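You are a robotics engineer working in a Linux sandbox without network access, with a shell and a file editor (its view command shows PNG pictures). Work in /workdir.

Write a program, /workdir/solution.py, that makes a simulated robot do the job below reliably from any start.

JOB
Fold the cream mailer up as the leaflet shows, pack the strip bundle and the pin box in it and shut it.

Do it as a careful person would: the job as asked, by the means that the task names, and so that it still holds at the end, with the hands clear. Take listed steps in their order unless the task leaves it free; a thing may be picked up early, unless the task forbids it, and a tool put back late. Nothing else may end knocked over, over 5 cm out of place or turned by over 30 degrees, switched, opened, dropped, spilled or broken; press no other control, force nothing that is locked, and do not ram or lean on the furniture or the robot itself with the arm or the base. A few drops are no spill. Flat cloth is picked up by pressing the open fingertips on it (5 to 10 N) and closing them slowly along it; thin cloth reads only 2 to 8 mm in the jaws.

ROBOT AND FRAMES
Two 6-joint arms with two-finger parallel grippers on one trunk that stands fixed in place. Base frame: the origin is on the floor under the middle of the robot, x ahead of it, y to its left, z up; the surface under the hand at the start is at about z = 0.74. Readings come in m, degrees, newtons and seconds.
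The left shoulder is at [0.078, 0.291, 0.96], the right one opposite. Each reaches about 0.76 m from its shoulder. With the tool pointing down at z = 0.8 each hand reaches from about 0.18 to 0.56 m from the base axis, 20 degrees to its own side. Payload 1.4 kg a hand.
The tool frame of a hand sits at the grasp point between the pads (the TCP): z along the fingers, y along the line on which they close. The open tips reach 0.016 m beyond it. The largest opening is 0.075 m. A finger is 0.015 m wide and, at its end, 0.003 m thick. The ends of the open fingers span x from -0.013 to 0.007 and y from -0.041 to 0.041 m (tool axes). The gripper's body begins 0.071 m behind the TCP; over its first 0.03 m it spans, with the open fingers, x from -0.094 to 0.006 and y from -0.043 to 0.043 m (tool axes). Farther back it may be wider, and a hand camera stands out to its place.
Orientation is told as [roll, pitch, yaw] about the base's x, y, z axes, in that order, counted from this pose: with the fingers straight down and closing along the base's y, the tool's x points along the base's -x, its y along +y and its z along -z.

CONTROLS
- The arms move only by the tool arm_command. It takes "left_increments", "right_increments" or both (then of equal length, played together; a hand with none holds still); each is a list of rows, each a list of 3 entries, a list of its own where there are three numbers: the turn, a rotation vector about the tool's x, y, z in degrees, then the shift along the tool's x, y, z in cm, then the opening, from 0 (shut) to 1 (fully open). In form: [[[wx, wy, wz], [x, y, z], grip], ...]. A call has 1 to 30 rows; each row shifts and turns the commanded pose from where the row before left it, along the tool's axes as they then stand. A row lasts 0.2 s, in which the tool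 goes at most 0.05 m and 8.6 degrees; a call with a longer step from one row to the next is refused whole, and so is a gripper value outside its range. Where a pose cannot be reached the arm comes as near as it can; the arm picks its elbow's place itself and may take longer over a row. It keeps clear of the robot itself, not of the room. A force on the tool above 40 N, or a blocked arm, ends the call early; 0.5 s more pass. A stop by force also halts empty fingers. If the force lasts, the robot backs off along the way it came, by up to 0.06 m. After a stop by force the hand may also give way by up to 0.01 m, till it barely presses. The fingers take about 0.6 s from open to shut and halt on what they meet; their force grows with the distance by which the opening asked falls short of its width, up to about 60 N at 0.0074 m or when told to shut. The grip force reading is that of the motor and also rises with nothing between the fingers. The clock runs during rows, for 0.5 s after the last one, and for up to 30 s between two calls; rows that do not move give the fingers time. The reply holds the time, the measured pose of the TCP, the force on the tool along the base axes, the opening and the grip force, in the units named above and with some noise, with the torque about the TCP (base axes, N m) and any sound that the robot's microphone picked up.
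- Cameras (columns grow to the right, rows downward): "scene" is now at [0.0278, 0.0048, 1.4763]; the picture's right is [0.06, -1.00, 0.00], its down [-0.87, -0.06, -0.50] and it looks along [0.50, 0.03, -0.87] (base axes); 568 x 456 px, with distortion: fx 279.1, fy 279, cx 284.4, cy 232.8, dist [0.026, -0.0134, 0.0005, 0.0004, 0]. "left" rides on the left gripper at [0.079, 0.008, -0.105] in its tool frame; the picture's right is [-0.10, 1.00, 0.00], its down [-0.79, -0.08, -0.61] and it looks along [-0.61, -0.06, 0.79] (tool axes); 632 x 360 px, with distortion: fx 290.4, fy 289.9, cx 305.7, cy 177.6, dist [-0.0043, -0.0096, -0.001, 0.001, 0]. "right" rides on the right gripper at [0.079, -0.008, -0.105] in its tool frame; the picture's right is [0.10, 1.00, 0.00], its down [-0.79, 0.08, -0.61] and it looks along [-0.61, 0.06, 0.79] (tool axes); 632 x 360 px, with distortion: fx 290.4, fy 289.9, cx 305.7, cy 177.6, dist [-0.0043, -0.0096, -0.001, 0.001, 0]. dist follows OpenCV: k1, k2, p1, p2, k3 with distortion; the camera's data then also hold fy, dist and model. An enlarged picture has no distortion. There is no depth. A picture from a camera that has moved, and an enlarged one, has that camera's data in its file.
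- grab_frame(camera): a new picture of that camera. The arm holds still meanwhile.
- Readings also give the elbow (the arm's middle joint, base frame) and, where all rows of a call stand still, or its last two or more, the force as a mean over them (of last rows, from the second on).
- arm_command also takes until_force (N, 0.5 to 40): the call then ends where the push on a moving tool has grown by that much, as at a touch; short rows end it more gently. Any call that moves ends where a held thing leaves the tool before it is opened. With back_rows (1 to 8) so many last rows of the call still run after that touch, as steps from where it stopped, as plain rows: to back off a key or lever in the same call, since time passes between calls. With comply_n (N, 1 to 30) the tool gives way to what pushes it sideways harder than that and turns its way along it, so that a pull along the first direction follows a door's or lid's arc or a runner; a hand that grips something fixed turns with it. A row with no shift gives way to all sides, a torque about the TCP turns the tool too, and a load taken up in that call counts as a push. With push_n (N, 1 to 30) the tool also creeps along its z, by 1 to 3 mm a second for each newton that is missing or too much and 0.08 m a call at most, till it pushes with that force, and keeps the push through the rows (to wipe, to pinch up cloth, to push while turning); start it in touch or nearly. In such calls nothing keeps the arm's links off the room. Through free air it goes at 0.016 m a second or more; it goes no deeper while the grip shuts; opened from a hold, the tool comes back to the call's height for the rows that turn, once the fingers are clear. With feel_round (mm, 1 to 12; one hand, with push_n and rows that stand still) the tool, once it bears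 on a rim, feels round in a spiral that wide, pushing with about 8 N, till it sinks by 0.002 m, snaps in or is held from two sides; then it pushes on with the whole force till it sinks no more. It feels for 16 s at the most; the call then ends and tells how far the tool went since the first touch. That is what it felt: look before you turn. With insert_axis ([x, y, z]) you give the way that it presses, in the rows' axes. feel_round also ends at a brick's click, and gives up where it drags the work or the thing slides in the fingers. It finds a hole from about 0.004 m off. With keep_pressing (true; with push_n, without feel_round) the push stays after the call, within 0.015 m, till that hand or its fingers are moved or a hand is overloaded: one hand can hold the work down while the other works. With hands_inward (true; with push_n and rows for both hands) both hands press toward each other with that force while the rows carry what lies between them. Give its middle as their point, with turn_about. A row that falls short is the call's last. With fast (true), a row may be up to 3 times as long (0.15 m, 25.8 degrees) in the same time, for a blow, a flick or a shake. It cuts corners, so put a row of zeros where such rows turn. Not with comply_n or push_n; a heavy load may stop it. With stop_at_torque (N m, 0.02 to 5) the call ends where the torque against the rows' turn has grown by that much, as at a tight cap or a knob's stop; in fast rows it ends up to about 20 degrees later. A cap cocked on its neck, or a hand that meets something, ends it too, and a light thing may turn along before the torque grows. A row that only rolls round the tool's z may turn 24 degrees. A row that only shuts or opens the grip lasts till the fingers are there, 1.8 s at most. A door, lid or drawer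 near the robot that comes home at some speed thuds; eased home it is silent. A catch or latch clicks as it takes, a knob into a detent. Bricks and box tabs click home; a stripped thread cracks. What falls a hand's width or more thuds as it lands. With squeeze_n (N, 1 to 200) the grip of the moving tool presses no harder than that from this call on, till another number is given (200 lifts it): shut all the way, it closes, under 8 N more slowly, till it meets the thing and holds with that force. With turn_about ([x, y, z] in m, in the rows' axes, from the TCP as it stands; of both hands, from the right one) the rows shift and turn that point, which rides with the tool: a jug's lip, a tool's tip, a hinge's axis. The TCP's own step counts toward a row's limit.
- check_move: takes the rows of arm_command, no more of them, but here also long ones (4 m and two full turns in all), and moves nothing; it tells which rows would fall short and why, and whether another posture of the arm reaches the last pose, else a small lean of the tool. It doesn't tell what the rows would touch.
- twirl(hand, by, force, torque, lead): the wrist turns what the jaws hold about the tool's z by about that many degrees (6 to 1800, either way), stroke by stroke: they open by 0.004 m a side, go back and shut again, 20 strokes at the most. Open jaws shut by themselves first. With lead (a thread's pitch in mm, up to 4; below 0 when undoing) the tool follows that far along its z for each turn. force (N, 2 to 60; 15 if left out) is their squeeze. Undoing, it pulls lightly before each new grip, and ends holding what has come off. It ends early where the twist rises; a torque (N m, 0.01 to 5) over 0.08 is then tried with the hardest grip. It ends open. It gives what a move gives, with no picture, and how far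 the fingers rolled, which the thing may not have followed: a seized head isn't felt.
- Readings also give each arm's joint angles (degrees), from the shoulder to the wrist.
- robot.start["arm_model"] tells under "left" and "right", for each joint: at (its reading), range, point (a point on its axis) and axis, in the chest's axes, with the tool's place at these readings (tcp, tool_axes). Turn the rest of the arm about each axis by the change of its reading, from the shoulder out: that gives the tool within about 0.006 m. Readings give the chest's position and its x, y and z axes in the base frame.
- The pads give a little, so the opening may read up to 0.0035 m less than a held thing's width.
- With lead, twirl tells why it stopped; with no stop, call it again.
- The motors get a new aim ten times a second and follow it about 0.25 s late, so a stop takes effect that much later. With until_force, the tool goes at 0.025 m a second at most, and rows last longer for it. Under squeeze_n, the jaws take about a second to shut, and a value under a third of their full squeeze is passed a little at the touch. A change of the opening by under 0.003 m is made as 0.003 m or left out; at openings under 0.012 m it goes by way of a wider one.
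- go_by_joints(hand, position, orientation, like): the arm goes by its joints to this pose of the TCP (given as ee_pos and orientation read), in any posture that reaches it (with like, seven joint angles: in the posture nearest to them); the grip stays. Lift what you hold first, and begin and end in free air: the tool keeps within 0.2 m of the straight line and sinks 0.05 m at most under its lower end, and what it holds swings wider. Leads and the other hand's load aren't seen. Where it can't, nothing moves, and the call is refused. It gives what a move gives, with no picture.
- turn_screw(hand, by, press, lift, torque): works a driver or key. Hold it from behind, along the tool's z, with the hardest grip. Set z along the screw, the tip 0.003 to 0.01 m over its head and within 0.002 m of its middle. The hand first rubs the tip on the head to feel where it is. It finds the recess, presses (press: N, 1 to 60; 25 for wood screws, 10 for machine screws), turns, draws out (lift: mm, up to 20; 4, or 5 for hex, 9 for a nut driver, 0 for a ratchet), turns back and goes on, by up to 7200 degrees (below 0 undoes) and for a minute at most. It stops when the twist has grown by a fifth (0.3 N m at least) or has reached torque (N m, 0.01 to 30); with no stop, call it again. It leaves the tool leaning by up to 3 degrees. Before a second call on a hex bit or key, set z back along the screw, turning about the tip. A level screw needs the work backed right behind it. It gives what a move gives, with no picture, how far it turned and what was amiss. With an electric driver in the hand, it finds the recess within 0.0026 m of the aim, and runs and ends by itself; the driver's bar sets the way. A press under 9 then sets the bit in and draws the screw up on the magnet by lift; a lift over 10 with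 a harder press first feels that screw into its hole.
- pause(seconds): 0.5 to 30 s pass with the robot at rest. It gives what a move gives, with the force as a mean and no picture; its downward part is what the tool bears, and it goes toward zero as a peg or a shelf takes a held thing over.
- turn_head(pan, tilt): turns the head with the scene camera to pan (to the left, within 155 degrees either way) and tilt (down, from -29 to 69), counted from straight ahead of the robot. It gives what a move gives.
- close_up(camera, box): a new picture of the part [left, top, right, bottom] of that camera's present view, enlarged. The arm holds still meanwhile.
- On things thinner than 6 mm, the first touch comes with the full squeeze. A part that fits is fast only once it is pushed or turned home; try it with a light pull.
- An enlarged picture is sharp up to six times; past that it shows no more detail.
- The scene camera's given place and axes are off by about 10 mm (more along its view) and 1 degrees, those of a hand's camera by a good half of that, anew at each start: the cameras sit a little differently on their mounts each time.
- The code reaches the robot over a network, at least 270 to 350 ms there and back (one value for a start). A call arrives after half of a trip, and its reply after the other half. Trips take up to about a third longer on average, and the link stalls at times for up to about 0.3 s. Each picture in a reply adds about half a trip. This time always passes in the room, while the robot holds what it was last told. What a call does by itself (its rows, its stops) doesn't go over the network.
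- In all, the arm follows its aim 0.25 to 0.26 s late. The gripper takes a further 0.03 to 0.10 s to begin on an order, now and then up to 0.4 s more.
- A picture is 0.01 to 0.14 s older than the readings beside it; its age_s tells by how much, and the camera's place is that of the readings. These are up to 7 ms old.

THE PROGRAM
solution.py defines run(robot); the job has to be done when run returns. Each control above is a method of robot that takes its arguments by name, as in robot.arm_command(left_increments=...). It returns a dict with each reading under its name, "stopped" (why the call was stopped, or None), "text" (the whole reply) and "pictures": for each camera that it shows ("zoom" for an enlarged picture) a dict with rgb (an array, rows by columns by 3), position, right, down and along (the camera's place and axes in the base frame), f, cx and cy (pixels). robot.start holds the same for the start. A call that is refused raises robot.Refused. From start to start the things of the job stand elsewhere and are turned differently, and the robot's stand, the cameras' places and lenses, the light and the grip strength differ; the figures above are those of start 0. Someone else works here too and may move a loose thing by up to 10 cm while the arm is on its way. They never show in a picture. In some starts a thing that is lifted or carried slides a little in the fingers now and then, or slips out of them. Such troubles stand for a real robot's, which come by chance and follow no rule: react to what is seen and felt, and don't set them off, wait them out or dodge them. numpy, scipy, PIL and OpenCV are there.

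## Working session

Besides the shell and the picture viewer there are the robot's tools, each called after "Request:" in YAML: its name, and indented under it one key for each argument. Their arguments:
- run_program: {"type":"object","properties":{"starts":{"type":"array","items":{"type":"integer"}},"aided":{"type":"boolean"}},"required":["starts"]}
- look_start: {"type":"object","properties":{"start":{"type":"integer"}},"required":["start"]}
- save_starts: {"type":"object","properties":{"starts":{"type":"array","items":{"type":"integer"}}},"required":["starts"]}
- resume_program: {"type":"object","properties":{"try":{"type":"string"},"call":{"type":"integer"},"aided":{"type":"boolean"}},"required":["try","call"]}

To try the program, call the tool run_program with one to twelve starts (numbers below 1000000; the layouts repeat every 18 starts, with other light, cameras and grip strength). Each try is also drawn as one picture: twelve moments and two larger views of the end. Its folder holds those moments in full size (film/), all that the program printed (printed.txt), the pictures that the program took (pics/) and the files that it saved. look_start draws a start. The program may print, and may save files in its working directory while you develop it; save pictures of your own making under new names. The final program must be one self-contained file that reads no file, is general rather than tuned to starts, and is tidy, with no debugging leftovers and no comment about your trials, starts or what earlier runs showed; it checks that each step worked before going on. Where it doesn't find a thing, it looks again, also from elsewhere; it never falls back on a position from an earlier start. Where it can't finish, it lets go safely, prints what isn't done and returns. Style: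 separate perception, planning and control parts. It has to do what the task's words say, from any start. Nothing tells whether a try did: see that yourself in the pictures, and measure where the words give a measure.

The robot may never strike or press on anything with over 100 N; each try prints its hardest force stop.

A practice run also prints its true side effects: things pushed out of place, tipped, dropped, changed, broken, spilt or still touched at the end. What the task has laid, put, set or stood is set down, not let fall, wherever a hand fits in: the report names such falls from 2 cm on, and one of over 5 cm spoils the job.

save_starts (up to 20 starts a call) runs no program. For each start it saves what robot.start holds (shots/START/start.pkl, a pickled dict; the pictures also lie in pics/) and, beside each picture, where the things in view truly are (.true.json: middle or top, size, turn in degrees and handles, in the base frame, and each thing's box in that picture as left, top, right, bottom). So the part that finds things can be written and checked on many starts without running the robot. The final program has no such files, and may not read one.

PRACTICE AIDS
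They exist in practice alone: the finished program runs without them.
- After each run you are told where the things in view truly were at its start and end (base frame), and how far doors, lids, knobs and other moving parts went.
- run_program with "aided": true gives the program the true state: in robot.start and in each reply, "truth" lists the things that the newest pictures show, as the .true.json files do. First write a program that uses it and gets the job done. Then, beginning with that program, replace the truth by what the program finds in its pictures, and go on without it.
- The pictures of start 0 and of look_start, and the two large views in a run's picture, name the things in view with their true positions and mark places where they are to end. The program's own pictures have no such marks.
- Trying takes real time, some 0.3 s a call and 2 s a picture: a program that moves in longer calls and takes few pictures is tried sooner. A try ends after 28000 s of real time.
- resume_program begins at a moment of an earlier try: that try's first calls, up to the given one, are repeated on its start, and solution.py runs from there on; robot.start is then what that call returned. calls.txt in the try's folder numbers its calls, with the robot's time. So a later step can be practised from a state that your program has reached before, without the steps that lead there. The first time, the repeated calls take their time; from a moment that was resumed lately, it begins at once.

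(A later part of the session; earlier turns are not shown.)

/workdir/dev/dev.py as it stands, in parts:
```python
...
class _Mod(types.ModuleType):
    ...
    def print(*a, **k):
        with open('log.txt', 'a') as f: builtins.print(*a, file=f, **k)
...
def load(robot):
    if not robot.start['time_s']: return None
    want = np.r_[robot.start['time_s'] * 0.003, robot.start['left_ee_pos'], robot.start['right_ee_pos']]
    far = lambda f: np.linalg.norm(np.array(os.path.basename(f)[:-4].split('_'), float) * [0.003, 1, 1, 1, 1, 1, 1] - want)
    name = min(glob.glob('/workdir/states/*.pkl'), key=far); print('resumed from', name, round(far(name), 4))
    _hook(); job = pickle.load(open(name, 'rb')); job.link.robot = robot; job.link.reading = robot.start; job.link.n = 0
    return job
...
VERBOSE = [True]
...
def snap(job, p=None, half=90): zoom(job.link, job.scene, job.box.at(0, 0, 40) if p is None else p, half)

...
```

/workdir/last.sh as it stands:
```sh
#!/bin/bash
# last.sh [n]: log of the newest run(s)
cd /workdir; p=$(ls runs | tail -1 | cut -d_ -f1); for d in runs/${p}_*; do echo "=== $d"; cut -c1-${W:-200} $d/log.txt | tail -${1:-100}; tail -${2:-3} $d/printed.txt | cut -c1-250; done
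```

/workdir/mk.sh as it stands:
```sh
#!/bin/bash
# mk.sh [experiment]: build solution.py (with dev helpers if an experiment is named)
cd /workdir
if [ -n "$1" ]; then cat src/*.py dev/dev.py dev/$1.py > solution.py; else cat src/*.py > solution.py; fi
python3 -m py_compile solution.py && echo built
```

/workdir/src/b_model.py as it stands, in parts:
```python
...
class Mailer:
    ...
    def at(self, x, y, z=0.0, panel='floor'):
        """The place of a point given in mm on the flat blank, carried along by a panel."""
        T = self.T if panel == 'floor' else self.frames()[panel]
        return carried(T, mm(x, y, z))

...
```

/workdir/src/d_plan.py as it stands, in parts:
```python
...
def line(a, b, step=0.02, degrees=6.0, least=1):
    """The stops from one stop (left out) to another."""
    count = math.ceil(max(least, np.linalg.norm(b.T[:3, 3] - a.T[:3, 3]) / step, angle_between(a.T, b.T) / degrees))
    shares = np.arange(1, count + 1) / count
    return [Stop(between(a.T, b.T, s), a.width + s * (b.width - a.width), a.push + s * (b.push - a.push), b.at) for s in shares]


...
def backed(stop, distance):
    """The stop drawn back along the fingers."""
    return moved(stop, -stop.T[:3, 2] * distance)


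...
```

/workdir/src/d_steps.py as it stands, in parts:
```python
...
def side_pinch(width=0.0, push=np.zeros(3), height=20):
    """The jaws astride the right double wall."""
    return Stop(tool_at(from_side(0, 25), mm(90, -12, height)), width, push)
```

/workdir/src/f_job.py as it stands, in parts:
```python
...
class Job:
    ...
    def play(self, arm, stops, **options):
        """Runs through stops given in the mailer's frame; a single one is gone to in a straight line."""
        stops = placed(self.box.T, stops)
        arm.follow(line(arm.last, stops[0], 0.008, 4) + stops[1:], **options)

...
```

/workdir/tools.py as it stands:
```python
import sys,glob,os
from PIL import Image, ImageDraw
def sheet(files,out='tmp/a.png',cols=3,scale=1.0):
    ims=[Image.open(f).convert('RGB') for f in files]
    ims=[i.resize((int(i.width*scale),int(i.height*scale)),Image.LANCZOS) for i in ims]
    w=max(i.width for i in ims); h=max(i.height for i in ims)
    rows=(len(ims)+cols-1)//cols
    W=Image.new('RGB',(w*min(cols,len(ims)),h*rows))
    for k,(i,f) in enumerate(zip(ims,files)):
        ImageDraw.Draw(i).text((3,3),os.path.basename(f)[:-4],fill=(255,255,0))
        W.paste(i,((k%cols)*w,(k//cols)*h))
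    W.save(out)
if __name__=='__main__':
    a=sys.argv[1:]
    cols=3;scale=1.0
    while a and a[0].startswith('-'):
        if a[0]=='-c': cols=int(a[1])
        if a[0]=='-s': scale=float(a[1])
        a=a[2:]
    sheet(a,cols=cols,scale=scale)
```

```bash
cd /workdir && W=230 ./last.sh; python3 tools.py -c 4 -s 0.6 runs/048*/pics/*zoom.png; tail -1 runs/048*/calls.txt
```

```text
=== runs/048_start12
resumed from /workdir/states/320.3_0.3170_0.2994_0.7787_0.3710_0.1080_0.8001.pkl 0.0003
  2            miss [-1.8 -0.4 -3.4] [ 0.1 -0.2  0.3] F [ 3.4  3.  -3. ] w 0.0 g 39.0 front=91 back=87 ear_f+=99 ear_b+=92 wing+=1 ear_b-=-10 | [0.384, 0.251, 0.741] -81.0 t0
  4 seen       miss [-2.6 -1.5 -1.6] [-0.5  0.2  0.1] F [ 2.   0.2 -2.8] w 0.0 g 38.8 front=91 back=86 ear_f+=99 ear_b-=-10 outer-=3 top-=4 inner-=1 | [0.385, 0.254, 0.76] -81.0 t8
  7 seen       miss [-0.5  1.7  3.4] [ 0.7 -0.2  0.5] F [-0.4 -3.6 -2.8] w 0.0 g 38.9 front=87 back=85 ear_f+=99 ear_b+=92 outer+=25 top+=9 inner+=8 wing+=1 ear_b-=-10 outer-=2 top-=1 | [0.389, 0.253, 0.746] -81.0 t3
 10 seen       miss [-0.9  2.6  1.8] [ 0.5 -0.1  0.2] F [-5.  -5.6  0.8] w 0.0073 g 0.0 front=87 back=84 ear_f+=99 ear_b+=92 outer+=85 top+=6 inner+=6 wing+=1 ear_b-=-10 outer-=1 top-=1 | [0.389, 0.255, 0.744] -81.0 t2
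== checkpoint up: call 12
 13 seen       miss [-1.5  4.1  6.1] [ 1.  -0.4  0.5] F [-2.4 -7.3  4.4] w 0.0483 g 0.6 front=87 back=84 ear_f+=99 ear_b+=94 outer+=91 top+=30 inner+=13 wing+=1 outer-=1 top-=1 | [0.389, 0.255, 0.744] -81.0 t2
 15 seen       miss [-2.3 -0.3 -4.8] [0.  0.6 0. ] F [-2.9 -4.9  3.1] w 0.0514 g 0.2 front=88 back=84 ear_f+=99 ear_b+=92 outer+=86 top+=88 inner+=11 wing+=1 ear_b-=-10 outer-=1 top-=1 | [0.388, 0.256, 0.744] -81.0 t2
 17 seen       miss [-2.  -1.6 -5.7] [-0.5  0.5 -0. ] F [-1.  -3.8  2.2] w 0.0444 g 0.1 front=88 back=86 ear_f+=92 ear_b+=91 outer+=89 top+=97 inner+=41 wing+=1 ear_b-=-10 outer-=1 top-=1 | [0.388, 0.256, 0.744] -81.0 t1
 19 seen       miss [-3.   6.4 -0.3] [ 1.6  1.2 -0.1] F [ -5.  -10.2   3.3] w 0.0234 g 18.9 front=88 back=86 ear_f+=89 ear_b+=90 outer+=89 top+=96 inner+=65 wing+=1 ear_b-=-10 outer-=1 top-=1 | [0.387, 0.256, 0.744] -81.0 t1
 21 seen       miss [-2.5  4.9  1.2] [1.  0.5 0.2] F [1.4 5.9 1.1] w 0.0084 g 51.3 front=88 back=86 ear_f+=90 ear_b+=90 outer+=90 top+=69 inner+=111 wing+=1 ear_b-=-10 top-=1 | [0.387, 0.257, 0.743] -81.0 t1
== checkpoint rolled: call 23
149 361.5 s pause
```

View /workdir/tmp/a.png

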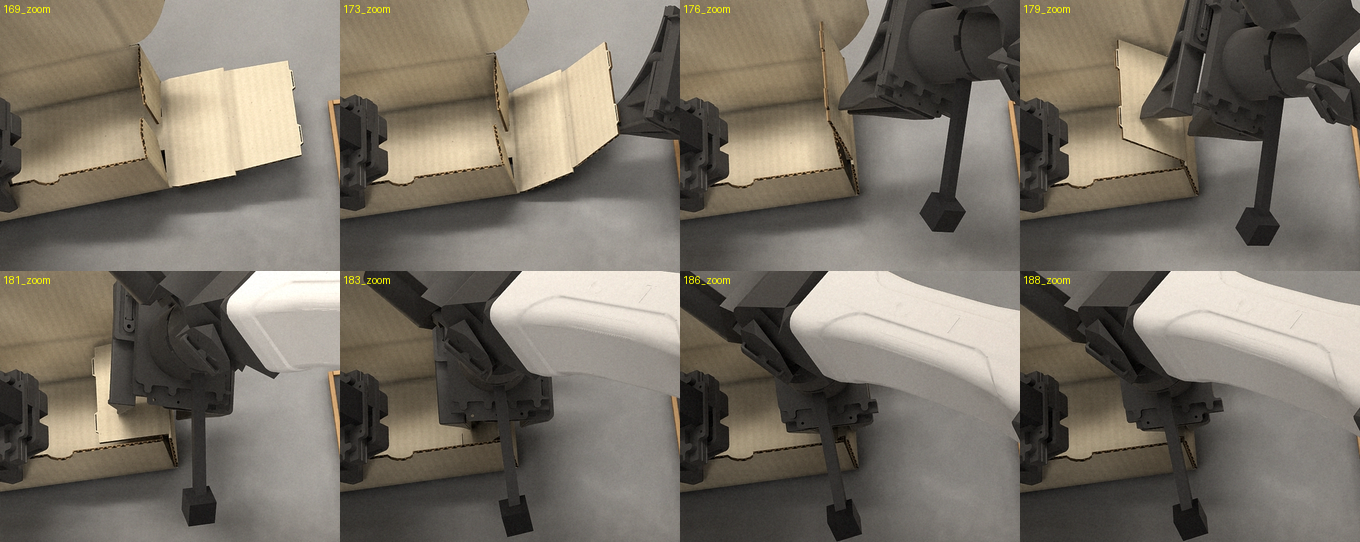

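```bash
cd /workdir && cat > dev/e23.py <<'E'
def run(robot):
    job=load(robot); L,R,link=job.left,job.right,job.link; VERBOSE[0]=True
    try:
        job.play(R,[side_pinch(0,-f*Z) for f in (3,6,9,12,12)])
        job.play(R,[side_pinch(0,-12*Z)]*5,squeeze_n=20)
        job.play(R,[side_pinch(0,-12*Z)]*5,squeeze_n=10)
        job.play(R,[side_pinch(0,-12*Z)]*5,squeeze_n=5)
        job.play(R,[side_pinch(0,-3*Z)]*3,squeeze_n=200)
        job.play(R,[side_pinch(w,-0*Z) for w in (.012,.02,.03,.03)])
        job.play(R,line(side_pinch(.03),backed(side_pinch(.03),.08))); snap(job,job.box.at(90,0,40), 50)
    except Trouble as e:
        print('TROUBLE', e)
E
./mk.sh e23
```

```text
built
```

Request:
resume_program:
  try: "048_start12"
  call: 149
  aided: true

```text
start 12: the program ran to its end; ended at 375 s after 8 calls; force stops 0; side effects: kit box front is still touched; picture: runs/049_start12/film.png
truly, at the start (base frame, m): cream mailer middle [0.396, 0.21, 0.741], turned 9.0 degrees; strip bundle middle [0.318, -0.092, 0.756], turned 101.0 degrees; cream mailer inside top [0.396, 0.214, 0.743], turned 9.0 degrees; pin box middle [0.406, -0.074, 0.756], turned 94.0 degrees; cream mailer left back ear middle [0.27, 0.276, 0.741], turned to 0.0 degrees (shut 90.0, open 0.0); cream mailer left outer wall middle [0.275, 0.191, 0.741], turned to -0.0 degrees (shut 90.0, open 0.0); cream mailer back wall middle [0.383, 0.295, 0.741], turned to -0.0 degrees (shut 90.0, open 0.0); cream mailer left wall top middle [0.242, 0.186, 0.741], turned to 0.0 degrees (shut 90.0, open 0.0); cream mailer left lid wing middle [0.267, 0.363, 0.741], turned to 0.0 degrees (shut 90.0, open 0.0); cream mailer left inner wall middle [0.21, 0.181, 0.741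], turned to 0.0 degrees (shut 90.0, open 0.0); cream mailer lid middle [0.37, 0.378, 0.741], turned to -0.0 degrees (shut 90.0, open 0.0); cream mailer left front ear middle [0.296, 0.108, 0.741], turned to -0.0 degrees (shut 90.0, open 0.0); cream mailer front wall middle [0.41, 0.125, 0.741], turned to 0.0 degrees (shut 90.0, open 0.0); cream mailer right back ear middle [0.496, 0.311, 0.741], turned to 0.0 degrees (shut 90.0, open 0.0); cream mailer tuck flap middle [0.357, 0.458, 0.741], turned to -0.0 degrees (shut 90.0, open 0.0); cream mailer right lid wing middle [0.472, 0.395, 0.741], turned to 0.0 degrees (shut 90.0, open 0.0)
truly, at the end (base frame, m): cream mailer middle [0.387, 0.256, 0.743], turned -81.0 degrees; strip bundle middle [0.318, -0.092, 0.756], turned 101.0 degrees; cream mailer inside top [0.391, 0.257, 0.745], turned -81.0 degrees; pin box middle [0.406, -0.074, 0.756], turned 94.0 degrees; cream mailer front wall middle [0.331, 0.247, 0.773], turned to 88.8 degrees (shut 90.0, open 0.0); cream mailer left front ear middle [0.313, 0.361, 0.773], turned to 0.2 degrees (shut 90.0, open 0.0); cream mailer right wall top middle [0.402, 0.166, 0.801], turned to 79.7 degrees (shut 90.0, open 0.0); cream mailer right front ear middle [0.37, 0.162, 0.771], turned to 89.5 degrees (shut 90.0, open 0.0); cream mailer right inner wall middle [0.401, 0.171, 0.773], turned to 99.5 degrees (shut 90.0, open 0.0); cream mailer right outer wall middle [0.402, 0.164, 0.771], turned to 89.6 degrees (shut 90.0, open 0.0); cream mailer left outer wall middle [0.368, 0.378, 0.745], turned to 0.7 degrees (shut 90.0, open 0.0); cream mailer right back ear middle [0.435, 0.172, 0.772], turned to 89.5 degrees (shut 90.0, open 0.0); cream mailer left wall top middle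 [0.363, 0.41, 0.746], turned to 1.2 degrees (shut 90.0, open 0.0); cream mailer right lid wing middle [0.468, 0.162, 0.856], turned to 1.4 degrees (shut 90.0, open 0.0); cream mailer back wall middle [0.446, 0.265, 0.772], turned to 85.4 degrees (shut 90.0, open 0.0); cream mailer left back ear middle [0.432, 0.379, 0.772], turned to -10.4 degrees (shut 90.0, open 0.0)
truly, parts that move: cream mailer left back ear turns from 90 (shut) to 0 (open) degrees: 0 at the start, -10.5 to 0 on the way, -10.4 at the end; cream mailer left outer wall turns from 90 (shut) to 0 (open) degrees: -0 at the start, -0 to 2.7 on the way, 0.7 at the end; cream mailer back wall turns from 90 (shut) to 0 (open) degrees: -0 at the start, -0 to 86.8 on the way, 85.4 at the end; cream mailer left wall top turns from 90 (shut) to 0 (open) degrees: 0 at the start, 0 to 4.1 on the way, 1.2 at the end; cream mailer left lid wing turns from 90 (shut) to 0 (open) degrees: 0 at the start, -0.4 to 0 on the way, -0.4 at the end; cream mailer left inner wall turns from 90 (shut) to 0 (open) degrees: 0 at the start, 0 to 1.4 on the way, 1.4 at the end; cream mailer lid turns from 90 (shut) to 0 (open) degrees: -0 at the start, -0 to 0.7 on the way, 0.7 at the end; cream mailer left front ear turns from 90 (shut) to 0 (open) degrees: -0 at the start, -0.1 to 0.2 on the way, 0.2 at the end
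```

```bash
cd /workdir && W=230 ./last.sh; tail -12 runs/049*/calls.txt
```

```text
=== runs/049_start12
resumed from /workdir/states/361.5_0.3198_0.3048_0.7824_0.3769_0.1773_0.7872.pkl 0.0004
  1 r1184      miss [-5.   3.9 -2.5] [0.9 0.8 0.5] F [-1.2  2.2 10.7] w 0.0084 g 50.9 front=88 back=86 ear_f+=90 ear_b+=90 outer+=90 top+=70 inner+=111 wing+=1 ear_b-=-10 top-=1 | [0.387, 0.257, 0.743] -81.0 t1
  2 r1185      miss [-4.8  4.2 -2. ] [1.  0.7 0.5] F [ 0.9  4.2 10.8] w 0.0088 g 22.8 front=89 back=86 ear_f+=90 ear_b+=90 outer+=90 top+=70 inner+=110 wing+=1 ear_b-=-10 top-=1 | [0.387, 0.257, 0.743] -81.0 t1
  3 r1186      miss [-4.9  4.1 -2.4] [1.  0.7 0.5] F [-0.1  4.2  9.4] w 0.0091 g 11.4 front=89 back=86 ear_f+=90 ear_b+=90 outer+=90 top+=72 inner+=108 wing+=1 ear_b-=-10 top-=1 | [0.388, 0.257, 0.743] -81.0 t1
  4 r1187      miss [-5.5  3.7 -4.4] [0.9 0.9 0.5] F [-1.3  0.2  7.1] w 0.0095 g 6.4 front=89 back=86 ear_f+=90 ear_b+=90 outer+=90 top+=80 inner+=101 wing+=1 ear_b-=-10 top-=1 | [0.387, 0.257, 0.743] -81.0 t1
  5 r1188      miss [-3.   4.  -1.8] [1.1 0.5 0.3] F [-0.7  2.9  1.8] w 0.0088 g 51.5 front=89 back=86 ear_f+=90 ear_b+=90 outer+=90 top+=80 inner+=101 wing+=1 ear_b-=-10 top-=1 | [0.387, 0.257, 0.743] -81.0 t1
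  6 r1189      miss [-0.7  1.7 -1. ] [0.7 0.3 0.3] F [ 0.3  2.7 -1.5] w 0.0301 g 0.1 front=89 back=86 ear_f+=90 ear_b+=90 outer+=90 top+=80 inner+=99 wing+=1 ear_b-=-10 top-=1 | [0.387, 0.257, 0.743] -81.0 t1
  7 r1190      miss [-0.4 -1.6 -5.1] [-0.5  0.2 -0. ] F [4.4 7.9 0.3] w 0.0301 g 0.0 front=89 back=85 ear_f+=90 ear_b+=90 outer+=90 top+=80 inner+=100 wing+=1 ear_b-=-10 top-=1 | [0.387, 0.256, 0.743] -81.0 t1
146 357.5 s close_up
147 359.6 s arm_command
148 360.0 s close_up
149 361.5 s pause
150 363.3 s arm_command
151 365.1 s arm_command
152 367.0 s arm_command
153 368.9 s arm_command
154 370.5 s arm_command
155 372.4 s arm_command
156 374.4 s arm_command
157 374.7 s close_up
```

```bash
cd /workdir; ls; ls src dev tmp | head -120; wc -l src/*.py; cat mk.sh last.sh
```

```text
__pycache__
dev
last.sh
lib.py
mk.sh
pics
runs
shots
solution.py
src
start0
states
states_old
tmp
tools.py
dev:
base.py
cal0.py
dev.py
e1.py
e10.py
e11.py
e12.py
e13.py
e14.py
e15.py
e16.py
e17.py
e18.py
e19.py
e2.py
e20.py
e21.py
e22.py
e23.py
e3.py
e4.py
e5.py
e6.py
e7.py
e8.py
e9.py
model.py
vision.py

src:
a_geo.py
b_model.py
c_vision.py
d_plan.py
d_steps.py
e_arm.py
f_job.py

tmp:
a.png
b.png
cal.py
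cal2.py
cal3.py
calres.pkl
e_arm_new.py
fing.py
fing2.py
fitflat.py
g.py
ikmap.py
m1.py
m10.py
m11.py
m12.py
m13.py
m2.py
m3.py
m4.py
m5.py
m6.py
m7.py
m8.py
m9.py
opt.py
r.py
sheet0.png
sheet1.png
sheet2.png
stiff.py
t1.py
top.py
  120 src/a_geo.py
  115 src/b_model.py
  224 src/c_vision.py
  108 src/d_plan.py
  104 src/d_steps.py
  228 src/e_arm.py
  193 src/f_job.py
 1092 total
#!/bin/bash
# mk.sh [experiment]: build solution.py (with dev helpers if an experiment is named)
cd /workdir
if [ -n "$1" ]; then cat src/*.py dev/dev.py dev/$1.py > solution.py; else cat src/*.py > solution.py; fi
python3 -m py_compile solution.py && echo built
#!/bin/bash
# last.sh [n]: log of the newest run(s)
cd /workdir; p=$(ls runs | tail -1 | cut -d_ -f1); for d in runs/${p}_*; do echo "=== $d"; cut -c1-${W:-200} $d/log.txt | tail -${1:-100}; tail -${2:-3} $d/printed.txt | cut -c1-250; done
```

```bash
cd /workdir; cat src/a_geo.py src/b_model.py src/c_vision.py
```

```text
import math
import re
from collections import namedtuple

import cv2
import numpy as np
from scipy.ndimage import map_coordinates
from scipy.optimize import least_squares
from scipy.sparse.csgraph import shortest_path
from scipy.spatial import cKDTree
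from scipy.spatial.distance import cdist
from scipy.spatial.transform import Rotation

MM = 0.001
X, Y, Z = np.eye(3)


class Trouble(Exception):
    """A step cannot be carried on as planned."""


# ================================================================ geometry

def mm(x, y, z=0.0):
    return np.array([x, y, z]) * MM


def unit(v):
    v = np.asarray(v, float)
    return v / np.linalg.norm(v)


def turn(axis, degrees):
    x, y, z = unit(axis)
    K = np.array([[0, -z, y], [z, 0, -x], [-y, x, 0]])
    a = np.radians(degrees)[..., None, None]
    return np.eye(3) + np.sin(a) * K + (1 - np.cos(a)) * (K @ K)


def turn_vector(R):
    return Rotation.from_matrix(R).as_rotvec()


def angle_between(A, B):
    return math.degrees(np.linalg.norm(turn_vector(A[:3, :3].T @ B[:3, :3])))


def wrapped(degrees):
    return (degrees + 180) % 360 - 180


def pose(R, p):
    T = np.zeros(np.shape(R)[:-2] + (4, 4))
    T[..., :3, :3], T[..., :3, 3], T[..., 3, 3] = R, p, 1
    return T


def inverse(T):
    return pose(T[:3, :3].T, -T[:3, :3].T @ T[:3, 3])


def carried(T, points):
    return np.asarray(points, float) @ T[:3, :3].T + T[:3, 3]


def shifted(T, by):
    return pose(T[:3, :3], T[:3, 3] + by)


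def swung(axis, degrees, about):
    R = turn(axis, degrees)
    return pose(R, about - R @ about)


def between(A, B, share):
    R = A[:3, :3] @ Rotation.from_rotvec(share * turn_vector(A[:3, :3].T @ B[:3, :3])).as_matrix()
    return pose(R, A[:3, 3] + share * (B[:3, 3] - A[:3, 3]))


def twist(d, about):
    """The motion made of a small turn d[:3] about a point and a shift d[3:]."""
    R = Rotation.from_rotvec(d[:3]).as_matrix()
    return pose(R, about - R @ about + d[3:])


def untwist(A, B, about):
    """The turn about a point and the shift that take pose B to pose A."""
    D = A @ inverse(B)
    return np.r_[turn_vector(D[:3, :3]), carried(D, about) - about]


def spread(degrees, millimetres):
    """Standard deviations of a pose: three turns, three shifts."""
    return np.r_[np.radians(np.broadcast_to(degrees, 3)), MM * np.broadcast_to(millimetres, 3)]


def heading(v):
    return math.degrees(math.atan2(v[1], v[0]))


def level(degrees):
    return turn(Z, degrees)[:, 0]


def in_polygon(xy, loop):
    a, b = loop[None], np.roll(loop, -1, 0)[None]
    x, y = xy[:, :1], xy[:, 1:2]
    spans = (a[..., 1] > y) != (b[..., 1] > y)
    cross = a[..., 0] + (y - a[..., 1]) * (b[..., 0] - a[..., 0]) / (b[..., 1] - a[..., 1] + 1e-12)
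    return np.sum(spans & (x < cross), 1) % 2 == 1


def fill(loop, step):
    """Points all over a polygon and along its sides."""
    low, high = loop.min(0), loop.max(0)
    grid = np.stack(np.meshgrid(*[np.arange(a + step / 2, b, step) for a, b in zip(low, high)]), -1).reshape(-1, 2)
    sides = [np.linspace(a, b, math.ceil(np.linalg.norm(b - a) / step), endpoint=False) for a, b in zip(loop, np.roll(loop, -1, 0))]
    return np.vstack([grid[in_polygon(grid, loop)]] + sides)


# ================================================================ the mailer
HALF = 0.0015   # half the board's thickness


def _arc(cx, cy, rx, ry, a0, a1, n):
    return [(cx + rx * math.cos(a), cy + ry * math.sin(a)) for a in np.radians(np.linspace(a0, a1, n))]


def _mirror(pts):
    return [(-x, y) for x, y in pts]


def _panels():
    """name -> (parent, hinge point, hinge axis, outline in mm, indices of outline edges that are creases)."""
    notch = _arc(0, -115, 11, 11, 180, 0, 7)
    tuck = [(77.4, 225.3)] + _arc(53.4, 253.9, 24, 24, 0, 90, 5)
    out = {
        'floor': (None, (0, 0), (1, 0), [(-93.3, -56.5), (93.3, -56.5), (93.3, 56.5), (-93.3, 56.5)], (0, 1, 2, 3)),
        'front': ('floor', (0, -56.5), (-1, 0), [(-90, -56.5), (-90, -115)] + notch + [(90, -115), (90, -56.5)], (-1,)),
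        'back': ('floor', (0, 56.5), (1, 0), [(90, 56.5), (90, 115.6), (-90, 115.6), (-90, 56.5)], (1, -1)),
        'lid': ('back', (0, 115.6), (1, 0), [(82, 115.6), (82, 225.3), (-82, 225.3), (-82, 115.6)], (0, 1, 2, 3)),
        'tuck': ('lid', (0, 225.3), (1, 0), tuck + _mirror(tuck)[::-1], (-1,)),
    }
    ear = [(89.8, 59.6), (138.2, 59.6), (142, 63.2), (142, 97.6), (117, 111.4), (89.8, 113.4)]
    side = {
        'ear_f': ('front', 89.8, [(x, -y) for x, y in ear], (-1,)),
        'ear_b': ('back', 89.8, ear, (-1,)),
        'outer': ('floor', 93.3, [(93.3, -58), (152.2, -58), (152.2, 58), (93.3, 58)], (1, 3)),
        'top': ('outer', 152.2, [(152.2, -53.8), (158.8, -53.5), (158.8, 53.5), (152.2, 53.8)], (1, 3)),
        'inner': ('top', 158.8, [(158.8, -53.5), (215.7, -50.8), (215.7, 50.8), (158.8, 53.5)], (-1,)),
        'wing': ('lid', 82, [(82, 117.6), (90, 119.4), (99.5, 123.8), (109.5, 132.4), (120, 144.7), (131.8, 165),
                             (131.8, 201), (82, 218.7)], (-1,)),
    }
    for s, tag in ((1, '+'), (-1, '-')):
        for name, (parent, x, pts, creases) in side.items():
            parent += tag if parent in side else ''
            out[name + tag] = (parent, (s * x, 0), (0, -s), pts if s > 0 else _mirror(pts), creases)
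    return out


PANELS = _panels()
NAMES = list(PANELS)
FOLDS = NAMES[1:]
SLOTS = [[(sx * 84.6, sy * 18.0), (sx * 89.2, sy * 18.0), (sx * 89.2, sy * 41.4), (sx * 84.6, sy * 41.4)]
         for sx in (1, -1) for sy in (1, -1)]


class Shape:
    """Outlines of the panels in metres, with the points along their cut edges that the pictures are matched to."""

    def __init__(self):
        self.outline, self.hinge, self.below = {}, {}, {}
        points, normals, owners = [], [], []
        for k, (name, (parent, at, axis, outline, creases)) in enumerate(PANELS.items()):
            self.outline[name] = np.array(outline, float) / 1000
            self.hinge[name] = (np.r_[np.array(at) / 1000, 0], np.r_[np.array(axis, float), 0])
            self.below[name] = self.below[parent] + [name] if parent else []
            loops = [(self.outline[name], [c % len(outline) for c in creases], 1)]
            if name == 'floor':
                loops += [(np.array(slot) / 1000, [0, 2], -1) for slot in SLOTS]
            if name in ('front', 'back'):
                loops[0][1].extend([0, len(outline) - 2])
            for loop, skip, side in loops:
                nxt = np.roll(loop, -1, 0)
                side *= np.sign(np.sum(loop[:, 0] * nxt[:, 1] - loop[:, 1] * nxt[:, 0]))
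                for i, (a, b) in enumerate(zip(loop, nxt)):
                    if i in skip:
                        continue
                    length = np.linalg.norm(b - a)
                    count = max(1, round(length / 0.006))
                    for s in (np.arange(count) + 0.5) / count:
                        points.append(np.r_[a + s * (b - a), 0])
                        normals.append(side * np.array([b[1] - a[1], a[0] - b[0], 0]) / length)
                        owners.append(k)
        self.points, self.normals, self.owners = np.array(points), np.array(normals), np.array(owners)
        self.sheet = {name: fill(loop, 0.008) @ np.eye(3)[:2] for name, loop in self.outline.items()}
        self.moved_by = np.array([[fold in self.below[name] for fold in FOLDS] for name in NAMES])


SHAPE = Shape()


class Mailer:
    """Where the mailer's floor lies (T) and how far each crease is folded (degrees)."""

    def __init__(self, T, angles=None):
        self.T = T.copy()
        self.angles = {name: 0.0 for name in FOLDS}
        self.angles.update(angles or {})

    def with_angles(self, changes):
        return Mailer(self.T, {**self.angles, **changes})

    def frames(self):
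        out = {'floor': self.T}
        for name in FOLDS:
            at, axis = SHAPE.hinge[name]
            R = turn(axis, self.angles[name])
            out[name] = out[PANELS[name][0]] @ pose(R, at - R @ at)
        return out

    def at(self, x, y, z=0.0, panel='floor'):
        """The place of a point given in mm on the flat blank, carried along by a panel."""
        T = self.T if panel == 'floor' else self.frames()[panel]
        return carried(T, mm(x, y, z))

    def cloud(self):
        return np.vstack([carried(T, SHAPE.sheet[name]) for name, T in self.frames().items()])


def springs_back_to(degrees):
    """The angle at which a crease comes to rest after it was held folded so far for a few seconds."""
    return max(0.0, 0.62 * degrees - 8)


# ================================================================ perception

class View:
    """A picture, with its camera's lens and pose (x right, y down, z along)."""

    def __init__(self, picture):
        self.rgb = np.asarray(picture['rgb'])
        U, _, V = np.linalg.svd(np.c_[picture['right'], picture['down'], picture['along']])
        self.told = pose(U @ V, picture['position'])
        self.T = self.told.copy()
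        self.f = np.array([picture['f'], picture.get('fy', picture['f'])], float)
        self.c = np.array([picture['cx'], picture['cy']], float)
        self.dist = np.array(picture.get('dist', np.zeros(5)), float)
        self.size = np.array(self.rgb.shape[1::-1])
        self.smooth = cv2.GaussianBlur(self.rgb.astype(np.float32), (0, 0), 0.7)
        self.light = np.log(self.smooth[..., 0] + 25)
        self.hidden = np.zeros(self.rgb.shape[:2], bool)
        self.spread = spread(1e-4, 1e-3)

    def local(self, points):
        return (points - self.T[:3, 3]) @ self.T[:3, :3]

    def pixel(self, C):
        z = np.maximum(C[..., 2], 1e-3)
        x, y = np.clip(C[..., 0] / z, -1.6, 1.6), np.clip(C[..., 1] / z, -1.6, 1.6)
        k1, k2, p1, p2, k3 = self.dist
        r2 = x * x + y * y
        k = 1 + r2 * (k1 + r2 * (k2 + r2 * k3))
        xy = np.stack([x * k + 2 * p1 * x * y + p2 * (r2 + 2 * x * x),
                       y * k + p1 * (r2 + 2 * y * y) + 2 * p2 * x * y], -1)
        return xy * self.f + self.c

    def project(self, points):
        return self.pixel(self.local(points))

    def rays(self, uv):
        uv = np.asarray(uv, float)
        C = np.concatenate([(uv - self.c) / self.f, np.ones(uv.shape[:-1] + (1,))], -1)
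        for _ in range(5):
            C[..., :2] += (uv - self.pixel(C)) / self.f
        return C @ self.T[:3, :3].T

    def on_plane(self, uv, z):
        d = self.rays(uv)
        return self.T[:3, 3] + d * ((z - self.T[2, 3]) / d[..., 2:])

    def sample(self, image, uv):
        return map_coordinates(image, [uv[..., 1], uv[..., 0]], order=1, mode='nearest')

    def open_at(self, uv, margin=3):
        inside = np.all((uv > margin) & (uv < self.size - 1 - margin), -1)
        ij = np.clip(np.rint(uv).astype(int), 0, self.size - 1)
        return inside & ~self.hidden[ij[..., 1], ij[..., 0]]

    def slope(self, points, normals):
        """How far each point moves along its image normal (pixels) for a shift of the point (m)."""
        C, n = self.local(points), normals * self.f
        return (np.c_[n, -np.sum(n * C[:, :2], 1) / C[:, 2]] / C[:, 2:]) @ self.T[:3, :3].T

    def hide(self, points, margin=3):
        """Marks the hull of some points as hidden."""
        points = points[self.local(points)[:, 2] > 0.004]
        if len(points) > 2:
            mask = np.zeros(self.hidden.shape, np.uint8)
            hull = cv2.convexHull(np.rint(self.project(points)).astype(np.int32))
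            cv2.fillConvexPoly(mask, hull, 1)
            cv2.polylines(mask, [hull], True, 1, 2 * margin + 1)
            self.hidden |= mask > 0

    def hide_balls(self, balls):
        mask, C = np.zeros(self.hidden.shape, np.uint8), self.local(balls[:, :3])
        for (u, v), centre, radius in zip(self.pixel(C), C, balls[:, 3]):
            if centre[2] > 0.4 * np.linalg.norm(centre):
                cv2.circle(mask, (round(u), round(v)), round(self.f[0] * (radius + 0.003) / centre[2]), 1, -1)
        self.hidden |= mask > 0


def find_edges(view, image, uv, normals, reach):
    """Along each normal, the offset in pixels of the best high-to-low step, and whether there is one."""
    s = np.arange(-reach - 1, reach + 1.01, 0.5)
    line = uv[:, None] + normals[:, None] * s[None, :, None]
    across = normals[:, None, ::-1] * [1, -1]
    value = sum(view.sample(image, line + k * across) for k in (-1.5, 0, 1.5)) / 3
    drop = value[:, :-4] - value[:, 4:]
    s = s[2:-2]
    peak = (drop[:, 1:-1] >= drop[:, :-2]) & (drop[:, 1:-1] >= drop[:, 2:]) & view.open_at(line[:, 3:-3])
    score = np.where(peak, np.minimum(drop[:, 1:-1], 0.2) * np.exp(-0.5 * (s[1:-1] / reach) ** 2), 0)
    k = score.argmax(1) + 1
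    i = np.arange(len(k))
    a, b, c = drop[i, k - 1], drop[i, k], drop[i, k + 1]
    fine = np.clip(0.5 * (a - c) / np.minimum(a - 2 * b + c, -1e-9), -0.5, 0.5)
    return s[k] + 0.5 * fine, score.max(1) > 0.03


def robust_step(J, errors, H0, pull, reach):
    """One step of a fit that discounts stray edges; gives the step and its information matrix."""
    step = np.zeros(len(H0))
    for scale in (reach, 0.5 * reach, 0.3 * reach, 0.3 * reach):
        w = 1 / (1 + ((errors - J @ step) / max(scale, 0.7)) ** 2) ** 2 / max(1.0, 0.4 * reach) ** 2
        H = H0 + J.T @ (J * w[:, None])
        step = np.linalg.solve(H, J.T @ (w * errors) - H0 @ pull)
    return step, H


# The outline of one finger as the hand's camera sees it: tool x, distance from the pad, tool z (mm).
FINGER_OUTLINE = np.array([(-45, 1.7, -29), (-7.2, 0, 16), (6, 0, 16), (6, 2.6, 16), (6.1, 7.3, -10.6), (6.6, 24.5, -52.9)])
TIP = np.array([0, 0, 0.016])


def fit_mount(view, mount, width):
    """The camera's pose in the tool frame, from where the open fingers show. None if they do not."""
    cuts = [(i, (k + 0.5) / count) for i, count in enumerate((14, 4, 1, 10, 14)) for k in range(count)]
    along = np.array([FINGER_OUTLINE[i + 1] - FINGER_OUTLINE[i] for i, _ in cuts]) * MM
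    points = np.array([FINGER_OUTLINE[i] * MM + s * d for (i, s), d in zip(cuts, along)]) + Y * width / 2
    points, along = np.r_[points, points * [1, -1, 1]], np.r_[along, along * [-1, 1, -1]]
    dark = -np.log(view.smooth.mean(2) + 60)
    H0 = np.diag(spread(0.5, 6) ** -2)
    view.T = mount.copy()
    for reach in (30, 25, 20, 14, 10, 6, 4, 3, 2, 2):
        uv = view.project(points)
        t = view.project(points + 0.01 * along) - uv
        normals = t[:, ::-1] * [1, -1] / np.linalg.norm(t, axis=1, keepdims=True)
        normals *= np.sign(normals[25, 0])
        offset, ok = find_edges(view, dark, uv, normals, reach)
        g = view.slope(points, normals)
        step, _ = robust_step(-np.c_[np.cross(points - TIP, g), g][ok], offset[ok], H0, untwist(view.T, mount, TIP), reach)
        view.T = twist(step, TIP) @ view.T
    return view.T.copy() if np.mean(ok & (np.abs(offset) < 1.2)) > 0.8 else None


def block(x, y, z):
    return np.array([(a, b, c) for a in x for b in y for c in z], float) * MM


def hand_parts(width):
    """The gripper as convex parts (corner points in the tool frame)."""
    sections = [(16, -7.2, 0, 2.6), (-10.6, -29.5, 1, 7.3), (-38, -53, 2, 18.5), (-56, -94, 2.5, 25), (-64, -94, 2.5, 25)]
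    rings = [block((back, 6.3), (inner, outer), (z,)) + Y * width / 2 for z, back, inner, outer in sections]
    finger = [np.r_[a, b] for a, b in zip(rings, rings[1:])]
    rack = max(48, width / 2 / MM + 25)
    return finger + [part * [1, -1, 1] for part in finger] + [
        block((-96, 8), (-rack, rack), (-62, -92)), block((-74, -14), (-30, 30), (-92, -190)),
        block((72, 98), (-14, 14), (-100, -130)), block((-14, 72), (-8, 8), (-116, -130))]


def edge_points(mailer, view):
    """The cut edges as a view should show them: places, pixels, outward image normals, owners."""
    frames = mailer.frames()
    F = np.array([frames[name] for name in NAMES])[SHAPE.owners]
    eye = view.T[:3, 3]
    P = np.einsum('nij,nj->ni', F[:, :3, :3], SHAPE.points) + F[:, :3, 3]
    ray = P - eye
    facing = -np.sum(ray * F[:, :3, 2], 1) / np.linalg.norm(ray, axis=1)
    P = P + F[:, :3, 2] * (HALF * np.sign(facing))[:, None]
    out = np.einsum('nij,nj->ni', F[:, :3, :3], SHAPE.normals)
    uv = view.project(P)
    ok = view.open_at(uv) & (view.local(P)[:, 2] > 0.03) & (np.abs(facing) > 0.08)
    for k, name in enumerate(NAMES):
        W = inverse(frames[name])
        e, q = carried(W, eye), carried(W, P)
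        near = np.flatnonzero(ok & (SHAPE.owners != k) & (q[:, 2] * np.sign(e[2]) < 0.5 * HALF))
        s = (e[2] - HALF * np.sign(e[2])) / (e[2] - q[near, 2])
        ok[near[in_polygon(e[:2] + s[:, None] * (q[near, :2] - e[:2]), SHAPE.outline[name])]] = False
    along = view.project(P + 0.001 * np.cross(F[:, :3, 2], out)) - uv
    n = along[:, ::-1] * [1, -1] / (np.linalg.norm(along, axis=1, keepdims=True) + 1e-9)
    n *= np.sign(np.sum(n * (view.project(P + 0.001 * out) - uv), 1))[:, None]
    return P[ok], uv[ok], n[ok], SHAPE.owners[ok]


def fit_mailer(start, views, box_spread, angle_spread, reaches=(10, 6, 4, 3, 2, 2)):
    """Moves the mailer, its creases and the cameras till the cut edges lie on those in the pictures."""
    m = Mailer(start.T, start.angles)
    nf = len(FOLDS)
    size = 6 + nf + 6 * len(views)
    sd = np.concatenate([box_spread, np.radians([angle_spread.get(name, 0.01) for name in FOLDS])] + [v.spread for v in views])
    first = [v.T.copy() for v in views]
    for reach in reaches:
        frames = m.frames()
        pull = np.concatenate([untwist(m.T, start.T, m.T[:3, 3]), np.radians([m.angles[k] - start.angles[k] for k in FOLDS])]
                              + [untwist(v.T, T, v.T[:3, 3]) for v, T in zip(views, first)])
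        rows, errors, m.support = [], [], []
        for i, v in enumerate(views):
            P, uv, n, owner = edge_points(m, v)
            offset, ok = find_edges(v, v.light, uv, n, reach) if len(P) else (np.zeros(0), np.zeros(0, bool))
            m.support.append((int(np.sum(ok & (np.abs(offset) < 1.2))), len(ok)))
            P, n, owner = P[ok], n[ok], owner[ok]
            g = v.slope(P, n)
            J = np.zeros((len(P), size))
            J[:, :6] = np.c_[np.cross(P - m.T[:3, 3], g), g]
            for j, name in enumerate(FOLDS):
                T, (at, axis) = frames[name], SHAPE.hinge[name]
                J[:, 6 + j] = SHAPE.moved_by[owner, j] * (np.cross(P - carried(T, at), g) @ (T[:3, :3] @ axis))
            J[:, 6 + nf + 6 * i:12 + nf + 6 * i] = -np.c_[np.cross(P - v.T[:3, 3], g), g]
            rows.append(J)
            errors.append(offset[ok])
        step, H = robust_step(np.vstack(rows), np.concatenate(errors), np.diag(sd ** -2), pull, reach)
        m.T = twist(step[:6], m.T[:3, 3]) @ m.T
        for j, name in enumerate(FOLDS):
            m.angles[name] += math.degrees(step[6 + j])
        for i, v in enumerate(views):
            v.T = twist(step[6 + nf + 6 * i:12 + nf + 6 * i], v.T[:3, 3]) @ v.T
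    m.cov = np.linalg.inv(H)
    return m


def agreement(mailer, views):
    """How many more of the expected edge points are found in the pictures than are missed."""
    total = 0
    for view in views:
        _, uv, normals, _ = edge_points(mailer, view)
        if len(uv):
            offset, ok = find_edges(view, view.light, uv, normals, 2.5)
            total += np.sum(2 * ok * np.exp(-0.5 * (offset / 1.5) ** 2) - 0.8)
    return total


def search_folds(mailer, views, ranges):
    """Tries each doubtful crease over its range of angles, and keeps those that suit the pictures best."""
    for name, (low, high) in ranges.items():
        trials = [mailer.with_angles({name: angle}) for angle in np.arange(low, high + 1, 2.5)]
        mailer = max(trials, key=lambda trial: agreement(trial, views))
    return mailer
```

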